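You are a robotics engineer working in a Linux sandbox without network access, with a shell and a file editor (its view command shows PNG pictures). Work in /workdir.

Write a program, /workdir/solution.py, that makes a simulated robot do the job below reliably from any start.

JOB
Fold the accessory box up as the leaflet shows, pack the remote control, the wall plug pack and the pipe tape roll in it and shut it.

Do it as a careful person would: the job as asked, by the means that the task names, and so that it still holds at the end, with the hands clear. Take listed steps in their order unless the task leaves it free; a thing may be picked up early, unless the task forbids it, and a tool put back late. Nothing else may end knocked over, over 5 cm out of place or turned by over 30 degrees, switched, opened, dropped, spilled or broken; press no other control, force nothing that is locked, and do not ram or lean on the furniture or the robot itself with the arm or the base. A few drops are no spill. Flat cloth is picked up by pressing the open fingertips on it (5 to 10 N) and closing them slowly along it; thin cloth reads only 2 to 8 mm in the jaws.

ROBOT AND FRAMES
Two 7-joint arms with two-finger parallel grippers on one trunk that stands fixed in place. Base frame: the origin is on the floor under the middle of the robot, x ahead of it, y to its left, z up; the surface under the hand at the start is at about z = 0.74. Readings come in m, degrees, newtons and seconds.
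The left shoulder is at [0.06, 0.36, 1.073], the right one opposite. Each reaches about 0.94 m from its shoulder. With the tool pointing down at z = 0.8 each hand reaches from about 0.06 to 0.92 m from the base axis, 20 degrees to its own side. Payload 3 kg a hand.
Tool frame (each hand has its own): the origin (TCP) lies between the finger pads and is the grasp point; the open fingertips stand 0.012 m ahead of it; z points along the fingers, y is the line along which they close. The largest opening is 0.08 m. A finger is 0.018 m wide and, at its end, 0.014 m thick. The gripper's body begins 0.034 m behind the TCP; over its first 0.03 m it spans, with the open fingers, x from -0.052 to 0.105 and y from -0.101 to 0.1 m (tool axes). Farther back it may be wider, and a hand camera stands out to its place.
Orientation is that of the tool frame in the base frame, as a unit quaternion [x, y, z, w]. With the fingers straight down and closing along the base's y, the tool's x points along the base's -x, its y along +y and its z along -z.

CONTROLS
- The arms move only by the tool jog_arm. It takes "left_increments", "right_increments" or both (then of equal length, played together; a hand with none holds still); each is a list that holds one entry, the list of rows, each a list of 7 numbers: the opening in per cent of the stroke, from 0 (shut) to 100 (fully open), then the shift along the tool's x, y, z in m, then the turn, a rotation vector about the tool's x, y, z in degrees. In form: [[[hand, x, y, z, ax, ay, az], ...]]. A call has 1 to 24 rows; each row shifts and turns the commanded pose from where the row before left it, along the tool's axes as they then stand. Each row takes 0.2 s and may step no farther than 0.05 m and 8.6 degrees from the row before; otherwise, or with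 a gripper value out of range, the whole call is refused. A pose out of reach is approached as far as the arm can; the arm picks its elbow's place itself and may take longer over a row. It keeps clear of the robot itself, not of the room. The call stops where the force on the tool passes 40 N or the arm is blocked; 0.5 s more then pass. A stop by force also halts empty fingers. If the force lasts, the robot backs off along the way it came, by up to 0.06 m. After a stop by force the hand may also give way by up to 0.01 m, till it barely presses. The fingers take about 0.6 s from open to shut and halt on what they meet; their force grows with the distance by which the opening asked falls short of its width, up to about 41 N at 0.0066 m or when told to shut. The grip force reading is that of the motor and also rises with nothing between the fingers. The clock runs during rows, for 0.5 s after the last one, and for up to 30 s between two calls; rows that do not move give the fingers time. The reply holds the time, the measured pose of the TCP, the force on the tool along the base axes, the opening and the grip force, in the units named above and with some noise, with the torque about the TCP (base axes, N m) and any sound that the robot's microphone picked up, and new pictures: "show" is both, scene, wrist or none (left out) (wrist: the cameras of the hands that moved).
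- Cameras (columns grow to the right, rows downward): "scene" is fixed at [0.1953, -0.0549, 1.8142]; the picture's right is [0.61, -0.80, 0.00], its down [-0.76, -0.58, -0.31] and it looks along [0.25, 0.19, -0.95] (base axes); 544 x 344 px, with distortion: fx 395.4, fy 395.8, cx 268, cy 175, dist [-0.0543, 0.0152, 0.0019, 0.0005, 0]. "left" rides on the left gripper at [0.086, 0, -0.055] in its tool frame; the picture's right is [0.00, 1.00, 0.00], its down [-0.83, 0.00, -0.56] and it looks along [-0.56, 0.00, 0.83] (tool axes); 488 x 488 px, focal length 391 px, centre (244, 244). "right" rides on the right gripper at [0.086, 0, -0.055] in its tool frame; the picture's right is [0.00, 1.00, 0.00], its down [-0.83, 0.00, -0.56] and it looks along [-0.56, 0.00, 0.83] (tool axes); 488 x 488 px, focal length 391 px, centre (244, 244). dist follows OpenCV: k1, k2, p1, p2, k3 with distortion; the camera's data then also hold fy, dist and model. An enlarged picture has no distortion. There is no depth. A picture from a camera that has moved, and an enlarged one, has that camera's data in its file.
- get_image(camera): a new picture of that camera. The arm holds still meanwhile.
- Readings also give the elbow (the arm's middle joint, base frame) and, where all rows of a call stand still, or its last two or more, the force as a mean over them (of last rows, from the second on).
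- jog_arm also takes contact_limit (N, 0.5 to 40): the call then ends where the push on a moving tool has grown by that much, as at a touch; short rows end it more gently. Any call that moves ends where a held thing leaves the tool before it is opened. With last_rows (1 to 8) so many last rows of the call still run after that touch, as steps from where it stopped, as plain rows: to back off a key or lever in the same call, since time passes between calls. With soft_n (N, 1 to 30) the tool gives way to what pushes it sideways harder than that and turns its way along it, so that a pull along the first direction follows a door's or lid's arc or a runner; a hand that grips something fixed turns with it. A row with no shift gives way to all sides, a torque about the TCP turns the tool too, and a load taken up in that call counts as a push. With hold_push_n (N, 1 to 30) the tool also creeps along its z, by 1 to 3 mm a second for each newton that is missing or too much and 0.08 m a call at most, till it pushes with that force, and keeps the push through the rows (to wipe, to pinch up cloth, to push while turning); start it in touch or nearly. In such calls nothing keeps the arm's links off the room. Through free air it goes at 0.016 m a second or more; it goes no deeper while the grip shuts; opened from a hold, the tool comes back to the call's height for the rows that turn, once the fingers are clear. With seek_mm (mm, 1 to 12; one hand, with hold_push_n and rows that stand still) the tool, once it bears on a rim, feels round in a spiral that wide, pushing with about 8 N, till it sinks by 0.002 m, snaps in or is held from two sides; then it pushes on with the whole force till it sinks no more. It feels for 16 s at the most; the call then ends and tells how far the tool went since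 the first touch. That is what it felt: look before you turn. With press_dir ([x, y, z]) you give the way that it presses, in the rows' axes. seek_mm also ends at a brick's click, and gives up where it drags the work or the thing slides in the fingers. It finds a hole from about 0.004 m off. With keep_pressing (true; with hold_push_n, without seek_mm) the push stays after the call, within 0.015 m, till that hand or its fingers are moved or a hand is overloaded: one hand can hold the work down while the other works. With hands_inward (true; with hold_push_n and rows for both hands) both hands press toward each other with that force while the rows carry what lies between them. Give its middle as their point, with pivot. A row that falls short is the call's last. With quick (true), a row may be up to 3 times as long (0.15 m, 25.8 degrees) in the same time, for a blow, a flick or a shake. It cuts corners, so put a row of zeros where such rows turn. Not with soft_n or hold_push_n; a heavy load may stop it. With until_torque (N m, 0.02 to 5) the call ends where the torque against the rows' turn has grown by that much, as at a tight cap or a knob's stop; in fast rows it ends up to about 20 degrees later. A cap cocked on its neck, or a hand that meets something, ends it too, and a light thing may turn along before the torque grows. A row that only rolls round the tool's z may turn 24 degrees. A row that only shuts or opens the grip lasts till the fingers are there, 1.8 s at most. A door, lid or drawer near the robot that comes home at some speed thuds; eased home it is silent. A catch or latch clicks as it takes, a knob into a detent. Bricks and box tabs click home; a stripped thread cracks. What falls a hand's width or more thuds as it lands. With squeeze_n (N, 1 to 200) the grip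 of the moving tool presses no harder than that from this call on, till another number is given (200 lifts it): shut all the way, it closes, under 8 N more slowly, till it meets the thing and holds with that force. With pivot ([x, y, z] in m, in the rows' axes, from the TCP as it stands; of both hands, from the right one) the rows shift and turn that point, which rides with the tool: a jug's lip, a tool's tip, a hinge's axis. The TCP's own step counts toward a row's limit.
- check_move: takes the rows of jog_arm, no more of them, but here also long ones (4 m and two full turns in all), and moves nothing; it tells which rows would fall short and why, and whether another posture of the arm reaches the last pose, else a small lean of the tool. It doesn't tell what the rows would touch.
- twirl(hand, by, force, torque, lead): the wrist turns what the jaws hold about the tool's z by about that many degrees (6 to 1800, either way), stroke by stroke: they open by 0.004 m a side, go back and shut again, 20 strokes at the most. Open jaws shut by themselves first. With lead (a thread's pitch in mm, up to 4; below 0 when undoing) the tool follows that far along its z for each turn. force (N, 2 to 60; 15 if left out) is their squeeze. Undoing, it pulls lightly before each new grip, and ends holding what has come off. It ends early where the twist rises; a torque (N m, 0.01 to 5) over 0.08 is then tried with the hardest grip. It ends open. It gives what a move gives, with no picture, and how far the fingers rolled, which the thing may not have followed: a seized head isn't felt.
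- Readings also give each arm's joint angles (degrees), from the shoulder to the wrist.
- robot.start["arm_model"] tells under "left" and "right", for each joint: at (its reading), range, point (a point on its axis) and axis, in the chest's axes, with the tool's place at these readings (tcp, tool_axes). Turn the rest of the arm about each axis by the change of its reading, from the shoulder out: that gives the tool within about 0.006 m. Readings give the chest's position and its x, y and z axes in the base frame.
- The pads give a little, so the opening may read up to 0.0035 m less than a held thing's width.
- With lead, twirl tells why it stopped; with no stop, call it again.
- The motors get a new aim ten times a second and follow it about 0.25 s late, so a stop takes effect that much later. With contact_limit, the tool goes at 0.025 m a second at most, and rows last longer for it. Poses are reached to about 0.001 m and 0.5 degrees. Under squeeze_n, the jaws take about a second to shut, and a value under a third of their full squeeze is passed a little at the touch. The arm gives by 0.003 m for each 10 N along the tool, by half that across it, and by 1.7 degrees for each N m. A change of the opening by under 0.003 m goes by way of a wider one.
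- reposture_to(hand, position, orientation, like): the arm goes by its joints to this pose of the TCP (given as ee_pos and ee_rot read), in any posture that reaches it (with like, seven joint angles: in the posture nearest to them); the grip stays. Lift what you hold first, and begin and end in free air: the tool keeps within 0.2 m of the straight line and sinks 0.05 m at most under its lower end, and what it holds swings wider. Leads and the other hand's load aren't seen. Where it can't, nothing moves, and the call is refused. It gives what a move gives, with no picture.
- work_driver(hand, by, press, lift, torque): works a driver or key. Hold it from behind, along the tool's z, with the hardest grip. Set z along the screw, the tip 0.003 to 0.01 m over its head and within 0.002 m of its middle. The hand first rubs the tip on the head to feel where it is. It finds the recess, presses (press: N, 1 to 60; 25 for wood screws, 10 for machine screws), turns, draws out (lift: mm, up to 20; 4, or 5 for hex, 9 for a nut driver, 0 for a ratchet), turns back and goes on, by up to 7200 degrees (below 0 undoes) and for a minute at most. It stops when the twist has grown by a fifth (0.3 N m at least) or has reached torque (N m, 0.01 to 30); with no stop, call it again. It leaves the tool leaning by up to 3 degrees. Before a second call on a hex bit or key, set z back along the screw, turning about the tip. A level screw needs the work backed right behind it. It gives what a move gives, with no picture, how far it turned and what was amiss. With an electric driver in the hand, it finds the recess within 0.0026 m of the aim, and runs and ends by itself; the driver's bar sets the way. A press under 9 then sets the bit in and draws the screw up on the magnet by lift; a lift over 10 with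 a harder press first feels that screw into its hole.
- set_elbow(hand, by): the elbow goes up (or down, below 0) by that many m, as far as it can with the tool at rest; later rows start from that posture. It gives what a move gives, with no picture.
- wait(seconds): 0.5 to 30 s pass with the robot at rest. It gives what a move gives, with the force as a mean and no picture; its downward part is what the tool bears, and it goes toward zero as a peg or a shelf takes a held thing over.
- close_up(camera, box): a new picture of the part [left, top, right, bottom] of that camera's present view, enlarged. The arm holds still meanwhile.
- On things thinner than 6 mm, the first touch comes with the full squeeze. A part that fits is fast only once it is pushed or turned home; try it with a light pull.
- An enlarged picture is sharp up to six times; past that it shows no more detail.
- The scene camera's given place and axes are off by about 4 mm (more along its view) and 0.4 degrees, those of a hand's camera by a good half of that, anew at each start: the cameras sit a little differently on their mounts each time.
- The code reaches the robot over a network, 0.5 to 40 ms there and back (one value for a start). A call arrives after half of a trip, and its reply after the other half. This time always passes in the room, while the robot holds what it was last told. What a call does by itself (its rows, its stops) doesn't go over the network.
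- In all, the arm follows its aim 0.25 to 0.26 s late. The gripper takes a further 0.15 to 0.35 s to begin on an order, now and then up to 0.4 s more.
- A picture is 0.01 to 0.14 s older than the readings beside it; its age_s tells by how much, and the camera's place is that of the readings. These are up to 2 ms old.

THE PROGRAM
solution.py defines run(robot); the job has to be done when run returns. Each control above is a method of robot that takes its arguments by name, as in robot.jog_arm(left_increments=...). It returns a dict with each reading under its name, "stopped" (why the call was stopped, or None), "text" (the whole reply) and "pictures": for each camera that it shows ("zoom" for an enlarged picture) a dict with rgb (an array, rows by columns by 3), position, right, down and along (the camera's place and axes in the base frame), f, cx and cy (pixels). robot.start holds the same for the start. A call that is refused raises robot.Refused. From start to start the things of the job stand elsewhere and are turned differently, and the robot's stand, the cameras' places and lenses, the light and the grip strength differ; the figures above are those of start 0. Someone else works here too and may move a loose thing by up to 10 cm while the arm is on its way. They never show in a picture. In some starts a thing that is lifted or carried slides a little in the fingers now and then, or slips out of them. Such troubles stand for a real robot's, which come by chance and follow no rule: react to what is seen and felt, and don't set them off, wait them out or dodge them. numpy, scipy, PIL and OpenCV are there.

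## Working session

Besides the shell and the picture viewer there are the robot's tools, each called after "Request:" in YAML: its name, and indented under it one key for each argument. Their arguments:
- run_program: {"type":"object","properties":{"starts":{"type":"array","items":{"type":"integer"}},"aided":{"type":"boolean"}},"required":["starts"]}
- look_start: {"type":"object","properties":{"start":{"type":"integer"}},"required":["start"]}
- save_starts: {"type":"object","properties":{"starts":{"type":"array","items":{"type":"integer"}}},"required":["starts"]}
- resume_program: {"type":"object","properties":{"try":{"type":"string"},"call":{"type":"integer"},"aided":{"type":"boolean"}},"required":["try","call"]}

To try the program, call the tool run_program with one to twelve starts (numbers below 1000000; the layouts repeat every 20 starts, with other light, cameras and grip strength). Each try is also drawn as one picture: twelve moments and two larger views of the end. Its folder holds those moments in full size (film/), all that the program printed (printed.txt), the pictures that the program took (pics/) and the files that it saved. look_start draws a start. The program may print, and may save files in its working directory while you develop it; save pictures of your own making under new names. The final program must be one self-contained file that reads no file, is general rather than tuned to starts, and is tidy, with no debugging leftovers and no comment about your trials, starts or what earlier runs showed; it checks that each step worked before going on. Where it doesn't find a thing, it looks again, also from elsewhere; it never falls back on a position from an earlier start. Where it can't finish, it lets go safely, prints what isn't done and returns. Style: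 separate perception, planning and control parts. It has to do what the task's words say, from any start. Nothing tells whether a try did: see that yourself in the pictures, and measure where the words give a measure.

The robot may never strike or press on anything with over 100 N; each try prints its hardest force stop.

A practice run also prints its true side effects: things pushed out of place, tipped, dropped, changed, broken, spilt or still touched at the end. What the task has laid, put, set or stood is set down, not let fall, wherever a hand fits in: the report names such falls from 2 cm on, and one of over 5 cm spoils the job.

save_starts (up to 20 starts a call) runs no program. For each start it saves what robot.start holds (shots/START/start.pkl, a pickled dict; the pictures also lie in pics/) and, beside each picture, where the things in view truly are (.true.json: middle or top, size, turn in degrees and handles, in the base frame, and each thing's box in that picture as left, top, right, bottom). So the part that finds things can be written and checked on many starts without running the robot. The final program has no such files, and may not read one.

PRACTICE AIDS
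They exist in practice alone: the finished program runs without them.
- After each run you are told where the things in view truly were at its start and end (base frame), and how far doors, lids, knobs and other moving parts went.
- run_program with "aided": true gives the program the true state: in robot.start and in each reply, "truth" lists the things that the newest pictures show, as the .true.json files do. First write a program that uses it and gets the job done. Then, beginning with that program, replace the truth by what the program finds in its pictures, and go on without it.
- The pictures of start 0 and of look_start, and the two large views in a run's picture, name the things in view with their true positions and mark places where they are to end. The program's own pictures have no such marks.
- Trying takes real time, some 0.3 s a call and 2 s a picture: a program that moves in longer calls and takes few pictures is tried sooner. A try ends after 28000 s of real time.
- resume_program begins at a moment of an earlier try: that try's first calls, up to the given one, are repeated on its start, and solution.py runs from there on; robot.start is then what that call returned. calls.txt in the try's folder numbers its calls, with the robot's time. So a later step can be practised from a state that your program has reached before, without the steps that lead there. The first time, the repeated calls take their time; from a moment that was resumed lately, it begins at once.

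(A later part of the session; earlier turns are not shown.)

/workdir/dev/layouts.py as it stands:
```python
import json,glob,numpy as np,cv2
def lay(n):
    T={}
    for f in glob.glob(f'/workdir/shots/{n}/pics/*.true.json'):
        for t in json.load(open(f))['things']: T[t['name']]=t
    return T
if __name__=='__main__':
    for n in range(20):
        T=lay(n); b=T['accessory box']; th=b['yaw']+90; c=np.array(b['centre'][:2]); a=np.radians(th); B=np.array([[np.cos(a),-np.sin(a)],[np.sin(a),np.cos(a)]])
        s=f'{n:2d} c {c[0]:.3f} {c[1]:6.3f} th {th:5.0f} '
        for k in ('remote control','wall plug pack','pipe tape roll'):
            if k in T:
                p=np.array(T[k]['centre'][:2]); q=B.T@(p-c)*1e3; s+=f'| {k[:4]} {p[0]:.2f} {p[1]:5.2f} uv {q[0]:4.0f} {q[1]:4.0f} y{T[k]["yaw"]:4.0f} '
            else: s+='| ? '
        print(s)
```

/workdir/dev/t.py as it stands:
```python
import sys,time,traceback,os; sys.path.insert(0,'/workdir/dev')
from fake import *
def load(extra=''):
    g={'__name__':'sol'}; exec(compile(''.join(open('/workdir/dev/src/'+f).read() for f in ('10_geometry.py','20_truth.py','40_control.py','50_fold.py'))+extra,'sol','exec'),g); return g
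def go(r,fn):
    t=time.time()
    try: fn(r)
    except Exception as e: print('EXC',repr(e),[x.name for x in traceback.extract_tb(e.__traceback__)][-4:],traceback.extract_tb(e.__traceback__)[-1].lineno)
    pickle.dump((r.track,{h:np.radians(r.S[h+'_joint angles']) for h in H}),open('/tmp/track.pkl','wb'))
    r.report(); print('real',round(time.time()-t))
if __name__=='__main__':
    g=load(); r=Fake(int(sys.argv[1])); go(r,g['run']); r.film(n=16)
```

```bash
cd /workdir/dev; sed -n 300,580p src/50_fold.py; cat x.py; cat /tmp/p.py; cat /tmp/s.py; cat mk.sh
```

```text
    def roll_inner_wall(self, side):
        arms, other = self.arms, -side
        self.tag('roll')
        arms.clicked = False
        arms.move({side: [self.straddling(side, (137, 104), gap, 15) for gap in (14, 28, 42, 56)]})
        arms.move({side: [self.straddling(side, at, 56, 15) for at in ((120, 105), (100, 104), (82, 96), (68, 83))]}, 60)
        self.log('over', side, other)
        arms.move({side: [self.straddling(side, at, 56, 15) for at in ((60, 68), (56, 56))]}, 40)
        self.log('level', side, other)
        arms.insist({side: [self.straddling(side, at, gap, lean) for at, gap, lean in (((59, 45), 50, 12), ((66, 35), 42, 8), ((76, 28), 31, 4))]}, 20)
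        self.log('down', side, other)
        arms.insist({side: [self.straddling(side, (84, 27), 22, 0)] * 2}, 20)
        self.log('nearly', side, other)
        self.press_tabs_home(side)
        arms.jaws(side, 26)
        self.log('opened', side, other)
        arms.move({side: [self.box.pose((0, side * 100.3, 90), attitude(side)), self.box.pose((0, side * 170, 140), attitude(side))]})
        arms.move({other: self.holding(other, other * HOLD_AT)}, 20)
        self.log('rolled', other)

    def press_tabs_home(self, side):
        """The jaws bring the tabs over their slots, then the palm presses the wall's top down till they click."""
        arms, box = self.arms, self.box
        for _ in range(3):
            astride = box.pose((0, side * 100.3, 26), attitude(side))
            arms.insist({side: [astride._replace(opening=gap) for gap in (12, 3, 3, 3, 3)]}, 20)
            self.log(f'squeezed {arms.clicked}', side)
            arms.jaws(side, 8)
            arms.shift(side, box, (0, 0, -9), 6)
            for push in (22, 28, 32):
                if arms.clicked:
                    break
                self.bear(side, (0, 0, push), within=4, speed=6, until_click=True)
                if not arms.clicked:
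                    aim = arms.aim[side]
                    arms.insist({side: [aim._replace(position=aim.position + box.axes[:, 0] * along / 1000)
                                        for along in (-2.5, 2.5, 0)]}, 6)
                self.log(f'pressed {push} {arms.clicked}', side)
            arms.shift(side, box, arms.force(side, box) * YIELD + (0, 0, 1), 20)
            if arms.clicked:
                return
        raise Failed(f'the tabs of the {HAND[side]} wall did not click')

    # -- lid -------------------------------------------------------------------------------------------

    def on_tuck(self, side, lid=LID_UP, tuck=LID_UP, opening=None, reach=24.0):
        """The pose of a hand that has the tuck flap in its jaws; lid and tuck are their slopes."""
        tip = LID_CREASE + LID * heading(lid) + reach * heading(tuck) + (0, side * TUCK_AT, 0)
        return self.box.pose(tip, attitude(side, spin=90, out=15, away=90 - tuck), opening)

    def grip_tuck(self, side, lid=LID_UP - 7):
        arms = self.arms
        self.tag('grip tuck')
        above = self.on_tuck(side, lid, lid, FULL_OPENING, reach=85)
        arms.reposture(side, above._replace(position=above.position + self.box.axes[:, 1] * side * 0.1), HOLDING_POSTURE)
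        arms.move({side: [above, self.on_tuck(side, lid, lid)]})
        arms.jaws(side, 0, rows=6)
        self.log('on tuck', side, -side)

    def leave_tuck(self, side, lid=LID_UP, tuck=LID_UP):
        arms = self.arms
        arms.jaws(side, 40)
        above = self.on_tuck(side, lid, tuck, reach=85)
        arms.move({side: [above, above._replace(position=above.position + self.box.axes[:, 1] * side * 0.15)]})

    def leave_front_wall(self, side):
        arms, axes = self.arms, attitude(side, spin=90, out=5)
        arms.jaws(side, 36)
        v = self.hold_at[side]
        arms.move({side: [self.box.pose((-HALF_DEPTH, v, 85), axes), self.box.pose((-100, v, 110), axes),
                          self.box.pose((-100, side * 170, 130), axes)]})

    def take_front_wall(self, side):
        arms, box, axes = self.arms, self.box, attitude(side, spin=90, out=5)
        v = self.hold_at[side]
        arms.reposture(side, box.pose((-95, side * 170, 150), axes), HOLDING_POSTURE)
        arms.move({side: [box.pose((-95, v, 110), axes, 36), box.pose((-HALF_DEPTH, v, 85), axes), self.holding(side, v)]})
        arms.jaws(side, 0, rows=5)

    def fold_wing(self, side, final=180.0):
        """Presses a wing flat on the lid, touching it low so that the lid itself hardly bends."""
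        arms, other = self.arms, -side
        self.tag('wing')

        def blend(angle, *values):
            return np.interp(angle, (-20, 10, 45, 75, 105, 135, 165, 180), values)

        def pitch(angle):
            return blend(angle, 0, 0, 0, 5, 10, 12, 12, 12)

        def pushing(angle, out=0.0):
            axes = attitude(side, spin=blend(angle, 97, 70, 45, 24, 2, -4, -6, -6),
                            out=blend(angle, 33, 28, 24, 20, 11, 2, 0, 0),
                            away=blend(angle, 2, 0, -2, -6, -9, -8, -8, -6))
            slope = LID_UP - pitch(angle) + blend(angle, 0, 3, 3, 0, -3, -9, -15, -21)
            radius, off = 42, blend(angle, 24, 22, 17, 17, 16, 15, 12, 12)
            place = (tipped_back(LID_CREASE, pitch(angle)) + 57 * heading(slope)
                     + (radius * sin(angle) - off * cos(angle)) * heading(slope + 90)
                     + (0, side * (WING_CREASE + radius * cos(angle) + off * sin(angle) + out), 0))
            return self.peg(side, place, axes)

        def sweep(angles, speed):
            arms.move({side: [pushing(a) for a in angles], other: [self.tipped(other, pitch(a)) for a in angles]}, speed)
        arms.reposture(side, pushing(-20, 90), BACK_EAR_POSTURE)
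        arms.move({side: pushing(-20)._replace(opening=FULL_OPENING)})
        for a, b in ((-20, 30), (30, 60), (60, 90), (90, 130), (130, 160), (160, final)):
            sweep(steps(a, b, 8), 50)
            self.log(f'wing {b}', side, other)
        arms.rest(1)
        sweep(steps(final, 75, 15), STEADY)
        arms.move({side: self.peg(side, (0, side * 190, 160), attitude(side)), other: self.tipped(other, 0)})
        self.hold_at[side] = side * HOLD_INSIDE_WING
        self.log('left it', other)

    def open_lid_wide(self, side, final=-8.0):
        """Bends the lid back by its tuck flap, which folds the flap too, while the other hand holds the box."""
        arms = self.arms
        self.tag('lid back')

        def slope(lid):
            return np.interp(lid, (final, LID_UP - 7), (final + 100, LID_UP - 7))
        for a, b in ((LID_UP - 7, 55), (55, 25), (25, final)):
            arms.move({side: [self.on_tuck(side, x, slope(x)) for x in steps(a, b, 6)]}, 60)
            self.log(f'lid {b}', side, -side)
        arms.rest(3.5)
        arms.move({side: [self.on_tuck(side, x, slope(final)) for x in steps(final, LID_WIDE, 8)]}, STEADY)
        self.log('eased', side, -side)
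        self.leave_tuck(side, LID_WIDE, slope(final))
        self.log('left it', -side)

    # -- packing ---------------------------------------------------------------------------------------

    def pack(self, side, name):
        arms, box = self.arms, self.box
        kind = ITEMS[name]
        self.tag('pack ' + name)
        spot = self.eyes.item(name)
        low = kind.spin - 105
        spin = low + (side * (90 - spot.yaw) - low) % 180
        axes = attitude(side, spin)
        level = Frame(spot.origin, 0)
        arms.reposture(side, level.pose((0, 0, 120), axes), upright_posture(spin))
        arms.move({side: level.pose((0, 0, 45), axes, FULL_OPENING)})
        arms.move({side: level.pose((0, 0, kind.height - kind.bite), axes)}, STEADY)
        arms.jaws(side, 0, rows=5)
        self.log('picked', side)
        arms.move({side: level.pose((0, 0, 45), axes)}, STEADY)
        u, v, w = kind.place
        over = attitude(side, kind.spin, away=kind.lean)
        arms.move({side: [box.pose((-30, side * 200, 100), over), box.pose((u - 15, v * 0.8, 100), over)]}, FAST * 0.7)
        arms.move({side: [box.pose((u, v * 0.8, 80), over), box.pose((u, v * 0.8, 48), over), box.pose((u, v, 42), over),
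                          box.pose((u, v, w), over)]}, 50)
        self.log('down', side)
        arms.jaws(side, kind.width + 5)
        arms.move({side: [box.pose((u, v, 45), over), box.pose((u - 5, v * 0.8, 90), over), box.pose((-30, side * 200, 130), over)]}, STEADY * 1.5)
        self.log('packed', side)

    def shake_down(self, side, pitch=40.0):
        """Tips the box so that the remote control slides to the back wall."""
        self.tag('shake')
        self.take_front_wall(side)
        self.arms.move({side: [self.tipped(side, a) for a in steps(0, pitch, 8)]}, 60)
        self.log('tipped', side)
        self.arms.move({side: [self.tipped(side, a) for a in steps(pitch, 0, 8)]}, 60)
        self.leave_front_wall(side)
        self.log('level', side)

    # -- shutting --------------------------------------------------------------------------------------

    def behind_lid(self, side, edge, v=0.0, opening=FULL_OPENING, lean=0.0, out=0.0):
        """The pose of a hand, its jaws along u, that has the lower edge of its far pad at the given place."""
        axes = attitude(side, spin=90, out=out, away=lean)
        return self.box.pose(edge + (0, v, 0) - opening / 2 * heading(-lean), axes, opening)

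    def bring_lid_forward(self, side):
        """Pushes the wide open lid over by its tuck flap, so that it comes to rest upright."""
        arms, box, other = self.arms, self.box, -side
        self.tag('forward')

        def pushing(slope, up=0.0):
            bend = np.interp(slope, (40, 65, 88, 145), (56, 62, 80, 80))
            edge = LID_CREASE - (2, 0, 0) + LID * heading(slope) + 24 * heading(slope + bend) + 1.5 * heading(slope + bend - 90)
            return self.behind_lid(side, edge + (0, 0, up), side * np.interp(slope, (88, 110), (35, 20)), 30, out=15)
        self.take_front_wall(other)
        start = self.behind_lid(side, vec(192, 0, 157), side * 35, 60, out=15)
        above = start._replace(position=start.position + (0, 0, 0.06))
        arms.reposture(side, above._replace(position=above.position + box.axes[:, 1] * side * 0.1), HOLDING_POSTURE)
        arms.move({side: [above, start]})
        for a, b in ((33, 50), (50, 65), (65, 88)):
            arms.move({side: [pushing(x) for x in steps(a, b, 5)]}, 50)
            self.log(f'lid {b}', side)
        self.leave_front_wall(other)
        self.log('free', side)
        arms.move({other: self.standby(other, 90)})
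        for a, b in ((88, 105), (105, 125), (125, 145)):
            arms.move({side: [pushing(x) for x in steps(a, b, 5)]}, 50)
            self.log(f'lid {b}', side)
        arms.rest(3)
        arms.move({side: [pushing(x) for x in steps(145, 100, 8)] + [pushing(100, 50)]}, STEADY)
        self.log('left it')

    def shut_lid(self, side):
        arms, box = self.arms, self.box
        self.tag('shut')

        def over(slope, opening=FULL_OPENING):
            keys = (85, 95, 110, 125, 140, 150, 162)
            edge = (LID_CREASE + LID * heading(slope) + (np.interp(slope, keys, (4, 4, 8, 16, 30, 47, 55)), 0,
                                                         np.interp(slope, keys, (-8, -12, -18, -20, -23, -25, -16))))
            return self.behind_lid(side, edge, 0, opening, np.interp(slope, (140, 150, 162), (0, -3, -12)))
        start = over(85)
        arms.move({side: [start._replace(position=start.position + (0, 0, 0.055)), start]})
        for a, b in ((85, 110), (110, 130), (130, 148)):
            arms.move({side: [over(x) for x in steps(a, b, 5)]}, 50)
            self.log(f'lid {b}', side)
        for gap in (70, 62, 56):
            arms.insist({side: [over(148, gap)] * 2}, 15)
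            self.log(f'pinch {gap}', side)
        for a, gap in ((152, 58), (156, 61), (162, 64)):
            arms.insist({side: over(a, gap)}, 20)
            self.log(f'lid {a}', side)
        arms.jaws(side, FULL_OPENING)
        arms.shift(side, box, (0, 0, 50), STEADY)
        self.log('let go', side)
        axes = attitude(side, spin=90)
        arms.move({side: box.pose((-25, 0, 150), axes, 0)})
        arms.move({side: box.pose((-25, 0, 70), axes)}, 40)
        self.log('70', side)
        arms.move({side: box.pose((-25, 0, 63), axes)}, CREEP)
        arms.rest(4)
        self.log('63', side)
        arms.move({side: box.pose((-25, 0, 130), axes)}, STEADY)
        self.log('shut', side)


Item = namedtuple('Item', 'side width length height bite spin lean place')
ITEMS = {'remote control': Item(LEFT, 44, 135, 18, 9, 90, -8, (0, 0, 29)),
         'wall plug pack': Item(RIGHT, 70, 45, 22, 11, 0, 0, (-20, -28, 24)),
         'pipe tape roll': Item(RIGHT, 50, 50, 25, 10, 0, 0, (-20, 39, 28))}
FLAP_REACH = 132.5
HOLD_AT, HOLD_INSIDE_WING = 70.0, 48.0
RAISING_POSTURE = (-22, -8, 30, 160, 58, 38, -133)
HOLDING_POSTURE = (5, -10, 25, 160, 23, 28, -80)
FRONT_EAR_POSTURE = (22, -13, 8, 162, 4, 30, 26)
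BACK_EAR_POSTURE = (-31, 33, 39, 126, 24, 27, -115)
EAR_CREASE = 100.3


def run(robot):
    job = Job(robot)
    job.box = job.eyes.box()
    side = LEFT if job.box.yaw > 0 else RIGHT
    job.lift_front_wall(side)
    job.arms.reposture(-side, job.standby(-side), upright_posture(0))
    job.arms.reposture(side, job.box.pose((-80, side * 100, 150), attitude(side, spin=90)), HOLDING_POSTURE)
    job.arms.jaws(side, 50, rows=1, show='both')
    job.box = job.eyes.box()
    job.grip_front_wall(side, side * HOLD_AT, job.eyes.angle('front wall'))
    job.fold_back_wall(side, side * HOLD_AT)
    job.drag(side, side * HOLD_AT, Frame((0.46, 0, job.eyes.table), 0))
    side = -side
    job.swap_holder(side)
    job.fold_ears(-side)
    job.arms.jaws(-side, 80, rows=1, show='both')
    job.swap_holder(-side)
    job.fold_ears(side)
    job.arms.jaws(side, 80, rows=1, show='both')
    job.raise_side_wall(side, True)
    job.roll_inner_wall(side)
    job.arms.jaws(side, 36, rows=1, show='both')
    job.swap_holder(side)
    job.raise_side_wall(-side, False)
    job.roll_inner_wall(-side)
    job.arms.jaws(-side, 36, rows=1, show='both')


def run(robot):
    global QUIET
    job = Job(robot); arms = job.arms
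    box = job.box = Frame((0.46, 0, 0.74), 0)
    side = LEFT
    arms.aim[RIGHT] = job.tipped(RIGHT, 0, 5)._replace(opening=0, position=arms.aim[RIGHT].position)
    arms.insist({side: [job.straddling(side, (84, 27), 22, 0)] * 2}, 20)
    job.press_tabs_home(side)
    arms.jaws(side, 26)
    arms.move({side: [box.pose((0, side * 100.3, 90), attitude(side)), box.pose((0, side * 170, 140), attitude(side))]}, show='both')
    arms.move({RIGHT: job.holding(RIGHT, -HOLD_AT)}, 20)
    job.log('rolled', RIGHT)
    QUIET = ('lbe', 'lfe', 'low', 'rbe', 'rfe', 'row')
    job.fold_wing(LEFT)
    arms.jaws(LEFT, 80, rows=1, show='both')
    job.swap_holder(LEFT)
    job.fold_wing(RIGHT)
    arms.jaws(RIGHT, 80, rows=1, show='both')
    job.grip_tuck(RIGHT)
    job.open_lid_wide(RIGHT)
    job.leave_front_wall(LEFT)
    arms.move({LEFT: job.standby(LEFT), RIGHT: job.standby(RIGHT)}, show='both')
    job.log('end')
import sys; sys.path.insert(0,'/workdir/dev')
from t import *
g=load('''
QUIET=('lbe','lfe','liw','low','lwt','rbe','rfe','riw','row','rwt')
def part(robot):
    job=Job(robot); job.box=job.eyes.box(); arms=job.arms
    job.hold_at={LEFT:56,RIGHT:-56}
    arms.reposture(RIGHT, job.standby(RIGHT), upright_posture(0))
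    job.pack(LEFT,'remote control')
    job.shake_down(LEFT)
    arms.move({LEFT:job.standby(LEFT)})
    job.pack(RIGHT,'wall plug pack')
    job.pack(RIGHT,'pipe tape roll')
    job.shut_lid(RIGHT)
''')
r=Fake(1,mu=float(sys.argv[3]),pose=(.46,0,0),edge=.33,folds={**TRAY,'front wall':(88,70),'lid':-47,'tuck flap':56,'left lid wing':95,'right lid wing':95}); go(r,g['part']); r.film(t0=float(sys.argv[1]),t1=float(sys.argv[2]),n=12,eye=(-.15,.6,.12))
import sys; sys.path.insert(0,'/workdir/dev')
from t import *
g=load('''
JOINTS=False
QUIET=('lbe','lfe','liw','low','lwt','rbe','rfe','riw','row','rwt')
def part(robot):
    job=Job(robot); job.box=job.eyes.box(); arms=job.arms
    arms.reposture(LEFT, job.standby(LEFT), upright_posture(0))
    job.hold_at={LEFT:48,RIGHT:-48}; job.bring_lid_forward(RIGHT); job.box=job.eyes.box(); job.shut_lid(RIGHT)
''')
r=Fake(1,mu=float(sys.argv[3]),pose=(.46,0,0),edge=.33,folds={**TRAY,'front wall':(88,70),'lid':-47,'tuck flap':56,'left lid wing':93,'right lid wing':93})
for k,(u,v,w,y) in {'remote control':(37,0,12,0),'wall plug pack':(-20,-28,14,90),'pipe tape roll':(-20,39,15.5,0)}.items():
    r.d.joint(k).qpos=[.46+u/1e3,v/1e3,.74+w/1e3,np.cos(np.radians(y/2)),0,0,np.sin(np.radians(y/2))]
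go(r,g['part']); r.film(t0=float(sys.argv[1]),t1=float(sys.argv[2]),n=12,eye=(-.02,.6,.08))
#!/bin/bash
cd /workdir; cat dev/src/10_geometry.py dev/src/20_truth.py dev/src/40_control.py dev/src/50_fold.py $1 > solution.py
```

```bash
cd /workdir/dev; cat fake.py
```

```text
"""Offline stand-in for the robot: two compliant floating hands, creased card, kinematic arms for clearance checks."""
import numpy as np, mujoco, pickle, cv2, copy
from scipy.spatial.transform import Rotation as Rot
from scipy.spatial import ConvexHull
from arms import Arm,gap,CN
from layouts import lay
H=('left','right'); TZ=0.74
def rect(u0,u1,v0,v1): return [(u0,v0),(u1,v0),(u1,v1),(u0,v1)]
PAN={}  # name: parent, hinge point, axis, polygon, crease length
PAN['base']=(None,(0,0),None,rect(-61.5,61.5,-103.3,103.3),0)
PAN['front wall']=('base',(-61.5,0),(0,1,0),rect(-123.5,-61.5,-100.5,100.5),200)
PAN['back wall']=('base',(61.5,0),(0,-1,0),rect(61.5,124,-100.5,100.5),200)
PAN['lid']=('back wall',(124,0),(0,-1,0),rect(124,244.5,-92.5,92.5),185)
PAN['tuck flap']=('lid',(244.3,0),(0,-1,0),[(244.5,-87),(283,-87),(296,-80),(301,-66),(301,66),(296,80),(283,87),(244.5,87)],174)
for n,s in (('left',1),('right',-1)):
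    m=lambda P,k=1:[(k*u,s*v) for u,v in P]
    ear=[(64.5,100.5),(122,100.5),(120,132),(106,157),(67,157),(64.5,154)]
    PAN[n+' front ear']=('front wall',(-90,s*100.3),(s,0,0),m(ear,-1),57)
    PAN[n+' back ear']=('back wall',(90,s*100.3),(s,0,0),m(ear),57)
    PAN[n+' outer wall']=('base',(0,s*103.3),(s,0,0),m(rect(-62.5,62.5,103.3,166.5)),123)
    PAN[n+' wall top']=(n+' outer wall',(0,s*166.5),(s,0,0),m(rect(-58.5,58.5,166.5,172.5)),117)
    PAN[n+' inner wall']=(n+' wall top',(0,s*172.5),(s,0,0),m(rect(-57.5,57.5,172.5,233.5)),117)
    PAN[n+' lid wing']=('lid',(180,s*92.5),(s,0,0),m([(128,92.5),(140,118),(158,135),(178,146),(219,146),(238,92.5)]),110)
ITEMS={'remote control':(.044,.135,.018,.09),'wall plug pack':(.07,.045,.022,.05),'pipe tape roll':(.05,.05,.025,.03)}
def f(a): return ' '.join('%.5f'%x for x in a)
def build(c,th,items,edge,mu):
    meshes=[]
    def body(n,o):
        par,hp,ax,poly,L=PAN[n]; P=(np.array(poly)-hp)/1e3; pos=(np.array(hp)-o)/1e3
        if len(P)==4: g=f'<geom name="{n}" class="card" type="box" pos="{f(P.mean(0))} 0" size="{f(np.ptp(P,axis=0)/2)} .0014"/>'
        else:
            meshes.append(f'<mesh name="{n}" vertex="{" ".join(f([x,y,z]) for x,y in P for z in (-.0014,.0014))}"/>'); g=f'<geom name="{n}" class="card" type="mesh" mesh="{n}"/>'
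        kids=''.join(body(k,np.array(hp)) for k,v in PAN.items() if v[0]==n)
        if par is None: return f'<body name="base" pos="{c[0]} {c[1]} {TZ+.0014}" euler="0 0 {th}"><freejoint name="base"/>{g}{kids}</body>'
        return f'<body name="{n}" pos="{f(pos)} 0"><joint name="{n}" axis="{f(ax)}" stiffness="{1.15*L/200}" damping="{.01*L/200}" frictionloss="{.018*L/200}" solreffriction=".004 1" solimpfriction=".9999 .9999 .001" armature="2e-5"/>{g}{kids}</body>'
    B=body('base',np.zeros(2)); hands='';act='';eq=''
    for h in H:
        fg=''
        for k,s in (('a',1),('b',-1)):
            fg+=f'<body name="{h}{k}" gravcomp="1"><joint name="{h}{k}" type="slide" axis="0 {s} 0" range="0 .04" damping="60" armature=".3"/><geom name="{h} tip {k}" class="hand" pos="0 {s*.007} -.011" size=".009 .007 .023"/><geom name="{h} finger {k}" class="hand" pos="0 {s*.0135} -.02" size=".0082 .0125 .014"/></body>'
            act+=f'<position name="{h}{k}" joint="{h}{k}" kp="12000" forcerange="-41 41"/>'
        eq+=f'<joint joint1="{h}a" joint2="{h}b" solref=".005 1"/>'
        hands+=f'''<body name="{h}" gravcomp="1"><inertial pos="0 0 0" mass="1.5" diaginertia=".02 .02 .02"/>'''+''.join(f'<joint name="{h}{i}" type="slide" axis="{f(np.eye(3)[i])}" stiffness="2200" damping="110"/>' for i in range(3))+f'''<joint name="{h}r" type="ball" stiffness="34" damping="1.6"/>
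        <geom name="{h} body" class="hand" pos="0 0 -.067" size=".021 .101 .033"/><geom name="{h} block" class="hand" pos="-.035 0 -.063" size=".017 .016 .02"/>
        <geom name="{h} camera" class="hand" pos=".086 0 -.058" size=".016 .014 .016"/><geom name="{h} stalk" class="hand" pos=".05 0 -.07" size=".03 .006 .006"/>
        <geom name="{h} wrist" class="hand" type="cylinder" pos="0 0 -.17" size=".046 .07"/>{fg}</body>'''
    it=''
    for n,(p,yaw) in items.items():
        a,b,z,m=ITEMS[n]; g=f'type="cylinder" size="{a/2} {z/2}"' if 'roll' in n else f'type="box" size="{a/2} {b/2} {z/2}"'
        it+=f'<body name="{n}" pos="{p[0]} {p[1]} {TZ+z/2}" euler="0 0 {yaw}"><freejoint name="{n}"/><geom name="{n}" {g} mass="{m}" condim="4"/></body>'
    return f'''<mujoco><option timestep="0.002" integrator="implicitfast" cone="elliptic" impratio="40" tolerance="1e-6" noslip_iterations="0"/>
    <default><geom friction="{mu} .002 .0001" solref=".005 1" solimp=".97 .995 .0005"/><default class="card"><geom density="160"/></default><default class="hand"><geom type="box" mass=".02" condim="4"/></default></default>
    <asset>{''.join(meshes)}</asset><worldbody><geom name="table" type="box" pos="{edge+.35} 0 {TZ-.02}" size=".35 .65 .02"/><geom name="plate" type="box" pos="0 0 {TZ-.02}" size=".165 .5 .02"/>
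    <geom name="leaflet" type="box" pos="{edge+.49+.15*.423} 0 {TZ+.15*.906}" euler="0 25 0" size=".002 .215 .15"/>{B}{hands}{it}</worldbody><equality>{eq}</equality><actuator>{act}</actuator></mujoco>'''
TRAY={'front wall':(90,60),'back wall':(85,74),**{a+b:90 for a in('left','right') for b in(' front ear',' back ear',' outer wall',' wall top',' inner wall')}}
class Refused(Exception): pass
class Fake:
    Refused=Refused
    def __init__(s,n=1,mu=0.45,back=31.,pose=None,edge=None,items=True,folds=None):
        T=lay(n); b=T['accessory box']; c=b['centre']; th=b['yaw']+90; a=np.radians(th)
        s.edge=edge or c[0]-max(123.5*np.cos(a)+100*abs(np.sin(a)),106*np.cos(a)+157*abs(np.sin(a)),56*np.cos(a)+234*abs(np.sin(a)))/1e3-.015
        if pose: c,th=pose[:2],pose[2]
        s.items={k:(T[k]['centre'],T[k]['yaw']) for k in ITEMS} if items else {}
        s.m=m=mujoco.MjModel.from_xml_string(build(c,th,s.items,s.edge,mu)); s.d=d=mujoco.MjData(m); s.back=np.radians(back)
        S=pickle.load(open(f'/workdir/shots/{n}/start.pkl','rb')); s.S=S; s.arm={h:Arm(h) for h in H}; s.q={h:np.radians(S[h+'_joint angles']) for h in H}
        s.names=[k for k in PAN if k!='base']; s.qa=np.array([m.joint(k).qposadr[0] for k in s.names]); s.ji=np.array([m.joint(k).id for k in s.names])
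        s.L=np.array([PAN[k][4]/200 for k in s.names]); s.worked=np.zeros(len(s.L)); s.lock=np.zeros(len(s.L),bool)
        for k,v in (folds or {}).items():
            v,rest=v if isinstance(v,tuple) else (v,v)
            i=s.names.index(k); d.qpos[s.qa[i]]=np.radians(v); m.qpos_spring[s.qa[i]]=np.radians(rest); s.worked[i]=abs(np.radians(rest))/.56
        s.cmd={};s.ha={};s.want={};s.aim={}
        for h in H:
            s.ha[h]=m.joint(h+'0').qposadr[0]; s.cmd[h]=(np.array(S[h+'_ee_pos']),Rot.from_quat(S[h+'_ee_rot'])); s.put(h); s.want[h]=s.aim[h]=.04
            for k in 'ab': d.joint(h+k).qpos=.04; d.actuator(h+k).ctrl=.04
        s.track=[];s.near={};s.frames=[];s.calls=0;s.tag='';s.worst={};s.touch={};s.hardest=0; mujoco.mj_forward(m,d); s.watch(); s.sound=None; s.start=s.reply(); s.start['arm_model']=S['arm_model']; s.start['pictures']=S['pictures']
    def put(s,h,q=None):
        p,R=s.cmd[h]; a=s.ha[h]; s.d.qpos[a:a+7]=s.m.qpos_spring[a:a+7]=np.r_[p,np.roll(R.as_quat(),1)]
    def pose(s,h): a=s.ha[h]; return s.d.qpos[a:a+3].copy(),Rot.from_quat(np.roll(s.d.qpos[a+3:a+7],-1))
    def force(s,h):
        mujoco.mj_rnePostConstraint(s.m,s.d); return sum(s.d.body(h+k).cfrc_ext[3:] for k in ('','a','b')).copy()
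    def tick(s,poses):
        m,d=s.m,s.d
        for h,(p,qw) in poses.items(): m.qpos_spring[s.ha[h]:s.ha[h]+7]=np.r_[p,qw]
        for h in H:
            s.aim[h]+=np.clip(s.want[h]-s.aim[h],-.0007,.0007)
            for k in 'ab': d.actuator(h+k).ctrl=s.aim[h]
        mujoco.mj_step(m,d,5)
        q=d.qpos[s.qa]; q0=m.qpos_spring[s.qa]; s.worked=np.maximum(s.worked,np.abs(q)); A=np.degrees(s.worked)
        y=np.radians(np.interp(A,(15,41,57,92,180),(15,27,33,47,90))); q0=np.clip(q0,q-y,q+y)
        q0=q0+(np.clip(q0,q-.87*y,q+.87*y)-q0)*.004
        m.qpos_spring[s.qa]=np.where(s.lock,np.pi/2,q0); m.jnt_stiffness[s.ji]=np.where(s.lock,3,np.interp(A,(15,40,92),(.30,.24,.20))*s.L/y)
    def watch(s):
        m,d=s.m,s.d
        for n in H:
            i=[s.names.index(n+k) for k in (' outer wall',' wall top',' inner wall')]; a=np.degrees(d.qpos[s.qa[i]])
            if a[0]>84 and a.sum()>267.5 and not s.lock[i[0]]: s.lock[i]=True; s.sound='click'
            a,b=sorted((m.geom(c.geom1).name,m.geom(c.geom2).name))
            hand=lambda n:n.split()[-1] in('body','block','camera','stalk','wrist')
            fing=lambda n:n.split()[-1] in 'ab'
            if hand(a) or hand(b) or (fing(a) and fing(b) and a[0]!=b[0]) or 'leaflet' in (a,b) and 'table' not in (a,b): s.touch.setdefault((s.tag,a,b),round(d.time,1))
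    def arms(s,ev=None):
        s.track.append((s.tag,ev,{h:(s.cmd[h][0].copy(),s.cmd[h][1].as_matrix()) for h in H}))
        w=s.worst.setdefault(s.tag,{'gap':(9,),'lim':(99,),'low':(9,),'side':0,'miss':0}); C={}
        for h in H:
            p,R=s.cmd[h]; k=s.arm[h]; s.q[h],ok=k.ik(p,R.as_matrix(),s.q[h],margin=0.01); q=s.q[h]; C[h]=k.capsules(q); w['miss']+=not ok
            mg=np.degrees(np.minimum(q-k.lim[:,0],k.lim[:,1]-q)); w['lim']=min(w['lim'],(round(float(mg.min())),h[0]+str(mg.argmin()+1)))
            w['low']=min(w['low'],min((round(float(min(a[2],b[2])-r-TZ),3),h[0]+CN[i]) for i,(a,b,r) in enumerate(C[h]) if 2<i<10)); w['side']=max(w['side'],round(float(max(max(abs(a[1]),abs(b[1]))+r for a,b,r in C[h])),2))
        if not hasattr(s,'hg'):
            s.hg=[s.m.geom(h+' '+k).id for h in H for k in ('body','block','camera','stalk','wrist')]; s.og=[s.m.geom(k).id for k in list(PAN)+['table','leaflet']]
        for a in s.hg:
            for b in s.og+[x for x in s.hg if x>a+4 and a<s.hg[5]<=x]:
                if s.m.geom_rbound[a]+s.m.geom_rbound[b]+.02<np.linalg.norm(s.d.geom_xpos[a]-s.d.geom_xpos[b]): continue
                x=mujoco.mj_geomDistance(s.m,s.d,a,b,.02,None)
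                if x<.0199 and x!=0: k=(s.m.geom(a).name,s.m.geom(b).name); n=s.near.setdefault(s.tag,{}); n[k]=min(n.get(k,(99,)),(round(x*1e3),round(s.d.time,1)))
        g=gap(C['left'],C['right']); w['gap']=min(w['gap'],(round(float(g[0]),3),g[1],g[2]))
    def rest(s,t):
        for i in range(int(t*100)): s.tick({})
        s.watch()
    def jog_arm(s,left_increments=None,right_increments=None,show=None,contact_limit=None,squeeze_n=None,quick=False,**kw):
        rows={h:r[0] for h,r in (('left',left_increments),('right',right_increments)) if r is not None}; n={len(r) for r in rows.values()}; assert len(n)==1; n=n.pop(); assert 1<=n<=24
        for h,R in rows.items():
            for r in R: assert 0<=r[0]<=100 and np.linalg.norm(r[1:4])<=.05001 and (np.linalg.norm(r[4:])<=8.601 or abs(r[6])<=24 and np.hypot(r[4],r[5])<1e-3),r
            if squeeze_n:
                for k in 'ab': s.m.actuator(h+k).forcerange=[-min(41,squeeze_n),41]
        stopped=None; F0={h:s.force(h) for h in rows}; s.sound=None
        for i in range(n):
            T=20
            if contact_limit: T=max(T,int(max(np.linalg.norm(rows[h][i][1:4]) for h in rows)/.025*100))
            path={}
            for h in rows:
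                r=rows[h][i]; p,R=s.cmd[h]; t=np.arange(1,T+1)[:,None]/T; s.want[h]=r[0]*.0004 if r[0]>0 else -.004
                path[h]=(p+t*R.apply(r[1:4]),R*Rot.from_rotvec(t*np.radians(r[4:])))
            Q={h:np.roll(path[h][1].as_quat(),1,axis=1) for h in rows}
            for j in range(T):
                s.tick({h:(path[h][0][j],Q[h][j]) for h in rows})
                if j%4==3:
                    for h in H:
                        F=s.force(h); s.hardest=max(s.hardest,np.linalg.norm(F))
                        if np.linalg.norm(F)>40: stopped=f'force on the {h} tool passed its limit'
                        if contact_limit and h in rows and np.linalg.norm(F-F0[h])>contact_limit: stopped='touch'
                    if stopped: break
            for h in rows: s.cmd[h]=(path[h][0][j],path[h][1][j])
            s.watch(); s.arms()
            if stopped:
                if stopped!='touch': s.contacts()
                for h in H: s.cmd[h]=s.pose(h); s.m.qpos_spring[s.ha[h]:s.ha[h]+7]=s.d.qpos[s.ha[h]:s.ha[h]+7]
                break
            if i%3==2: s.snap()
        s.rest(.5); return s.reply(stopped,show)
    def reposture_to(s,hand,position,orientation,like=None):
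        k=s.arm[hand]; R=Rot.from_quat(orientation); q,ok=k.ik(np.array(position),R.as_matrix(),np.radians(like) if like is not None else s.q[hand],n=200)
        if not ok: raise Refused('no posture')
        q0=s.q[hand].copy(); N=max(5,int(np.abs(q-q0).max()/.12))
        for i in range(1,N+1):
            s.q[hand]=q0+(q-q0)*i/N; p1,R1=k.fk(s.q[hand])[:2]; R1=Rot.from_matrix(R1); p0,R0=s.cmd[hand]; rv=(R0.inv()*R1).as_rotvec()
            for j in range(1,16): s.tick({hand:(p0+(p1-p0)*j/15,np.roll((R0*Rot.from_rotvec(rv*j/15)).as_quat(),1))})
            s.cmd[hand]=(p1,R1); s.watch(); s.arms(); s.track.pop()
        s.cmd[hand]=(np.array(position),R); s.arms((hand,q.copy())); s.rest(.5); return s.reply()
    def contacts(s,least=3):
        out={}
        for i in range(s.d.ncon):
            c=s.d.contact[i]; F=np.zeros(6); mujoco.mj_contactForce(s.m,s.d,i,F)
            if F[0]>least/3: k=(s.m.geom(c.geom1).name,s.m.geom(c.geom2).name); out[k]=out.get(k,0)+F[0]
        print('CONTACTS',{k:round(v) for k,v in out.items() if v>least},{k:round(np.degrees(s.d.qpos[a])) for k,a in zip(s.names,s.qa) if abs(s.d.qpos[a])>.05})
    def wait(s,seconds): s.rest(seconds); return s.reply()
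    def snap(s): s.frames.append((s.d.time,s.tag,s.d.qpos.copy(),dict(s.q)))
    def truth(s):
        b=s.d.body('base'); R=b.xmat.reshape(3,3); T=[{'name':'accessory box','centre':list(b.xpos.round(4)),'yaw':round(np.degrees(np.arctan2(R[1,0],R[0,0]))-90,1),'tilt':round(np.degrees(np.arccos(min(1,R[2,2]))))}]
        for k,a in zip(s.names,s.qa): T.append({'name':'accessory box '+k,'now':round(float(np.degrees(s.d.qpos[a])),1),'pivot':list(s.d.body(k).xpos),'axis':list(s.d.joint(k).xaxis)})
        for k in s.items:
            b=s.d.body(k); R=b.xmat.reshape(3,3); T.append({'name':k,'centre':list(b.xpos.round(4)),'yaw':round(np.degrees(np.arctan2(R[1,0],R[0,0])),1)})
        return T
    def reply(s,stopped=None,show=None):
        s.calls+=1; s.snap(); r={'chest position':[0,0,1.073],'stopped':stopped,'text':str(getattr(s,'sound','')),'time':round(s.d.time,1),'truth':s.truth(),'pictures':{}}
        if getattr(s,'sound',None): r['sound']=s.sound
        for h in H:
            p,R=s.pose(h); r[h+'_ee_pos']=list(p); r[h+'_ee_rot']=list(R.as_quat()); r[h+'_ft_force']=list(s.force(h).round(1)); r[h+'_moment']=[0,0,0]
            r[h+'_gripper_width']=round(float(s.d.joint(h+'a').qpos[0]+s.d.joint(h+'b').qpos[0]),4); r[h+'_grip_force']=abs(float(s.d.actuator(h+'a').force[0])); r[h+'_joint angles']=list(np.degrees(s.q[h]).round(1))
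        return r
    def report(s):
        for t,w in s.worst.items():
            print('%-14s'%t,'gap',*w['gap'],'lim',*w['lim'],'low',*w['low'],'side',w['side'],'MISS %d'%w['miss'] if w['miss'] else '','; '.join('%s/%s %d@%.0f'%(*k,*v) for k,v in sorted(s.near.get(t,{}).items(),key=lambda x:x[1])[:4] if v[0]<12))
        for k,t in s.touch.items(): print('TOUCH',t,k)
        print('calls',s.calls,'time',round(s.d.time),'hardest',round(s.hardest))
    def hulls(s):
        if not hasattr(s,'_h'):
            m=s.m; s._h={}
                z=m.geom_size[g]
                if m.geom_type[g]==6: V=np.array([[x,y,w] for x in(-1,1) for y in(-1,1) for w in(-1,1)])*z
                elif m.geom_type[g]==5: V=np.array([[z[0]*np.cos(a),z[0]*np.sin(a),w*z[1]] for a in np.arange(10)*np.pi/5 for w in(-1,1)])
                else: i=m.geom_dataid[g]; V=m.mesh_vert[m.mesh_vertadr[i]:m.mesh_vertadr[i]+m.mesh_vertnum[i]].astype(float)
                s._h[g]=(V,ConvexHull(V))
        return s._h
    def draw(s,fr,eye,size=(400,300),foc=520,arms=True):
        d=mujoco.MjData(s.m); d.qpos[:]=fr[2]; mujoco.mj_kinematics(s.m,d); at=d.body('base').xpos*[1,1,0]+[0.02,0,TZ+.07]; e=at+eye
        z=(at-e)/np.linalg.norm(at-e); x=np.cross(z,[0,0,1]); x/=np.linalg.norm(x); C=np.array([x,np.cross(z,x),z]); W,Hh=size
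        img=np.full((Hh,W,3),235,np.uint8); zb=np.full((Hh,W),9.,np.float32); X,Y=np.meshgrid((np.arange(W)-W/2)/foc,(np.arange(Hh)-Hh/2)/foc)
        for g,(V,hull) in s.hulls().items():
            n=s.m.geom(g).name; R=C@d.geom_xmat[g].reshape(3,3); t=C@(d.geom_xpos[g]-e); P=V@R.T+t
            if n in('table','plate'): continue
            uv=(P[:,:2]/P[:,2:]*foc+[W/2,Hh/2]); col=np.array((110,160,200) if n in PAN else (255,255,255) if n=='leaflet' else (80,200,80) if n in ITEMS else (220,120,90) if n[0]=='l' else (90,90,230))
            for tri,eq in zip(hull.simplices,hull.equations):
                nn=R@eq[:3]; dd=nn@P[tri[0]]
                if dd>=0: continue
                q=uv[tri]; x0,y0=np.maximum(q.min(0).astype(int)-1,0); x1,y1=np.minimum(q.max(0).astype(int)+2,[W,Hh])
                if x1<=x0 or y1<=y0: continue
                mk=np.zeros((y1-y0,x1-x0),np.uint8); cv2.fillConvexPoly(mk,np.round((q-[x0,y0])*16).astype(np.int32),1,shift=4); sl=np.s_[y0:y1,x0:x1]
                zz=np.clip(dd/(nn[0]*X[sl]+nn[1]*Y[sl]+nn[2]),P[tri,2].min(),P[tri,2].max()); ok=(mk>0)&(zz<zb[sl]); zb[sl][ok]=zz[ok]; img[sl][ok]=col*(.62+.38*(C.T@nn)@[-.35,.35,.87])
        cv2.putText(img,'%.1f %s'%fr[:2],(3,12),0,.4,(0,0,0)); return img
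    def film(s,t0=0,t1=1e9,n=12,eye=(-.45,-.5,.35),out='/workdir/pics/m.png',cols=4,**kw):
        F=[x for x in s.frames if t0<=x[0]<=t1]; ts=np.array([x[0] for x in F]); I=[s.draw(F[np.abs(ts-t).argmin()],np.array(eye),**kw) for t in np.linspace(ts[0],ts[-1],n)]
        I+=[I[0]*0]*(-len(I)%cols); cv2.imwrite(out,np.vstack([np.hstack(I[i:i+cols]) for i in range(0,len(I),cols)]))
if __name__=='__main__':
    import sys,time
    g={}; exec(open('/workdir/dev/lib0.py').read()+open('/workdir/dev/e15.py').read(),g); r=Fake(1); t=time.time(); g['run'](r); r.report(); print(time.time()-t); r.film()
```

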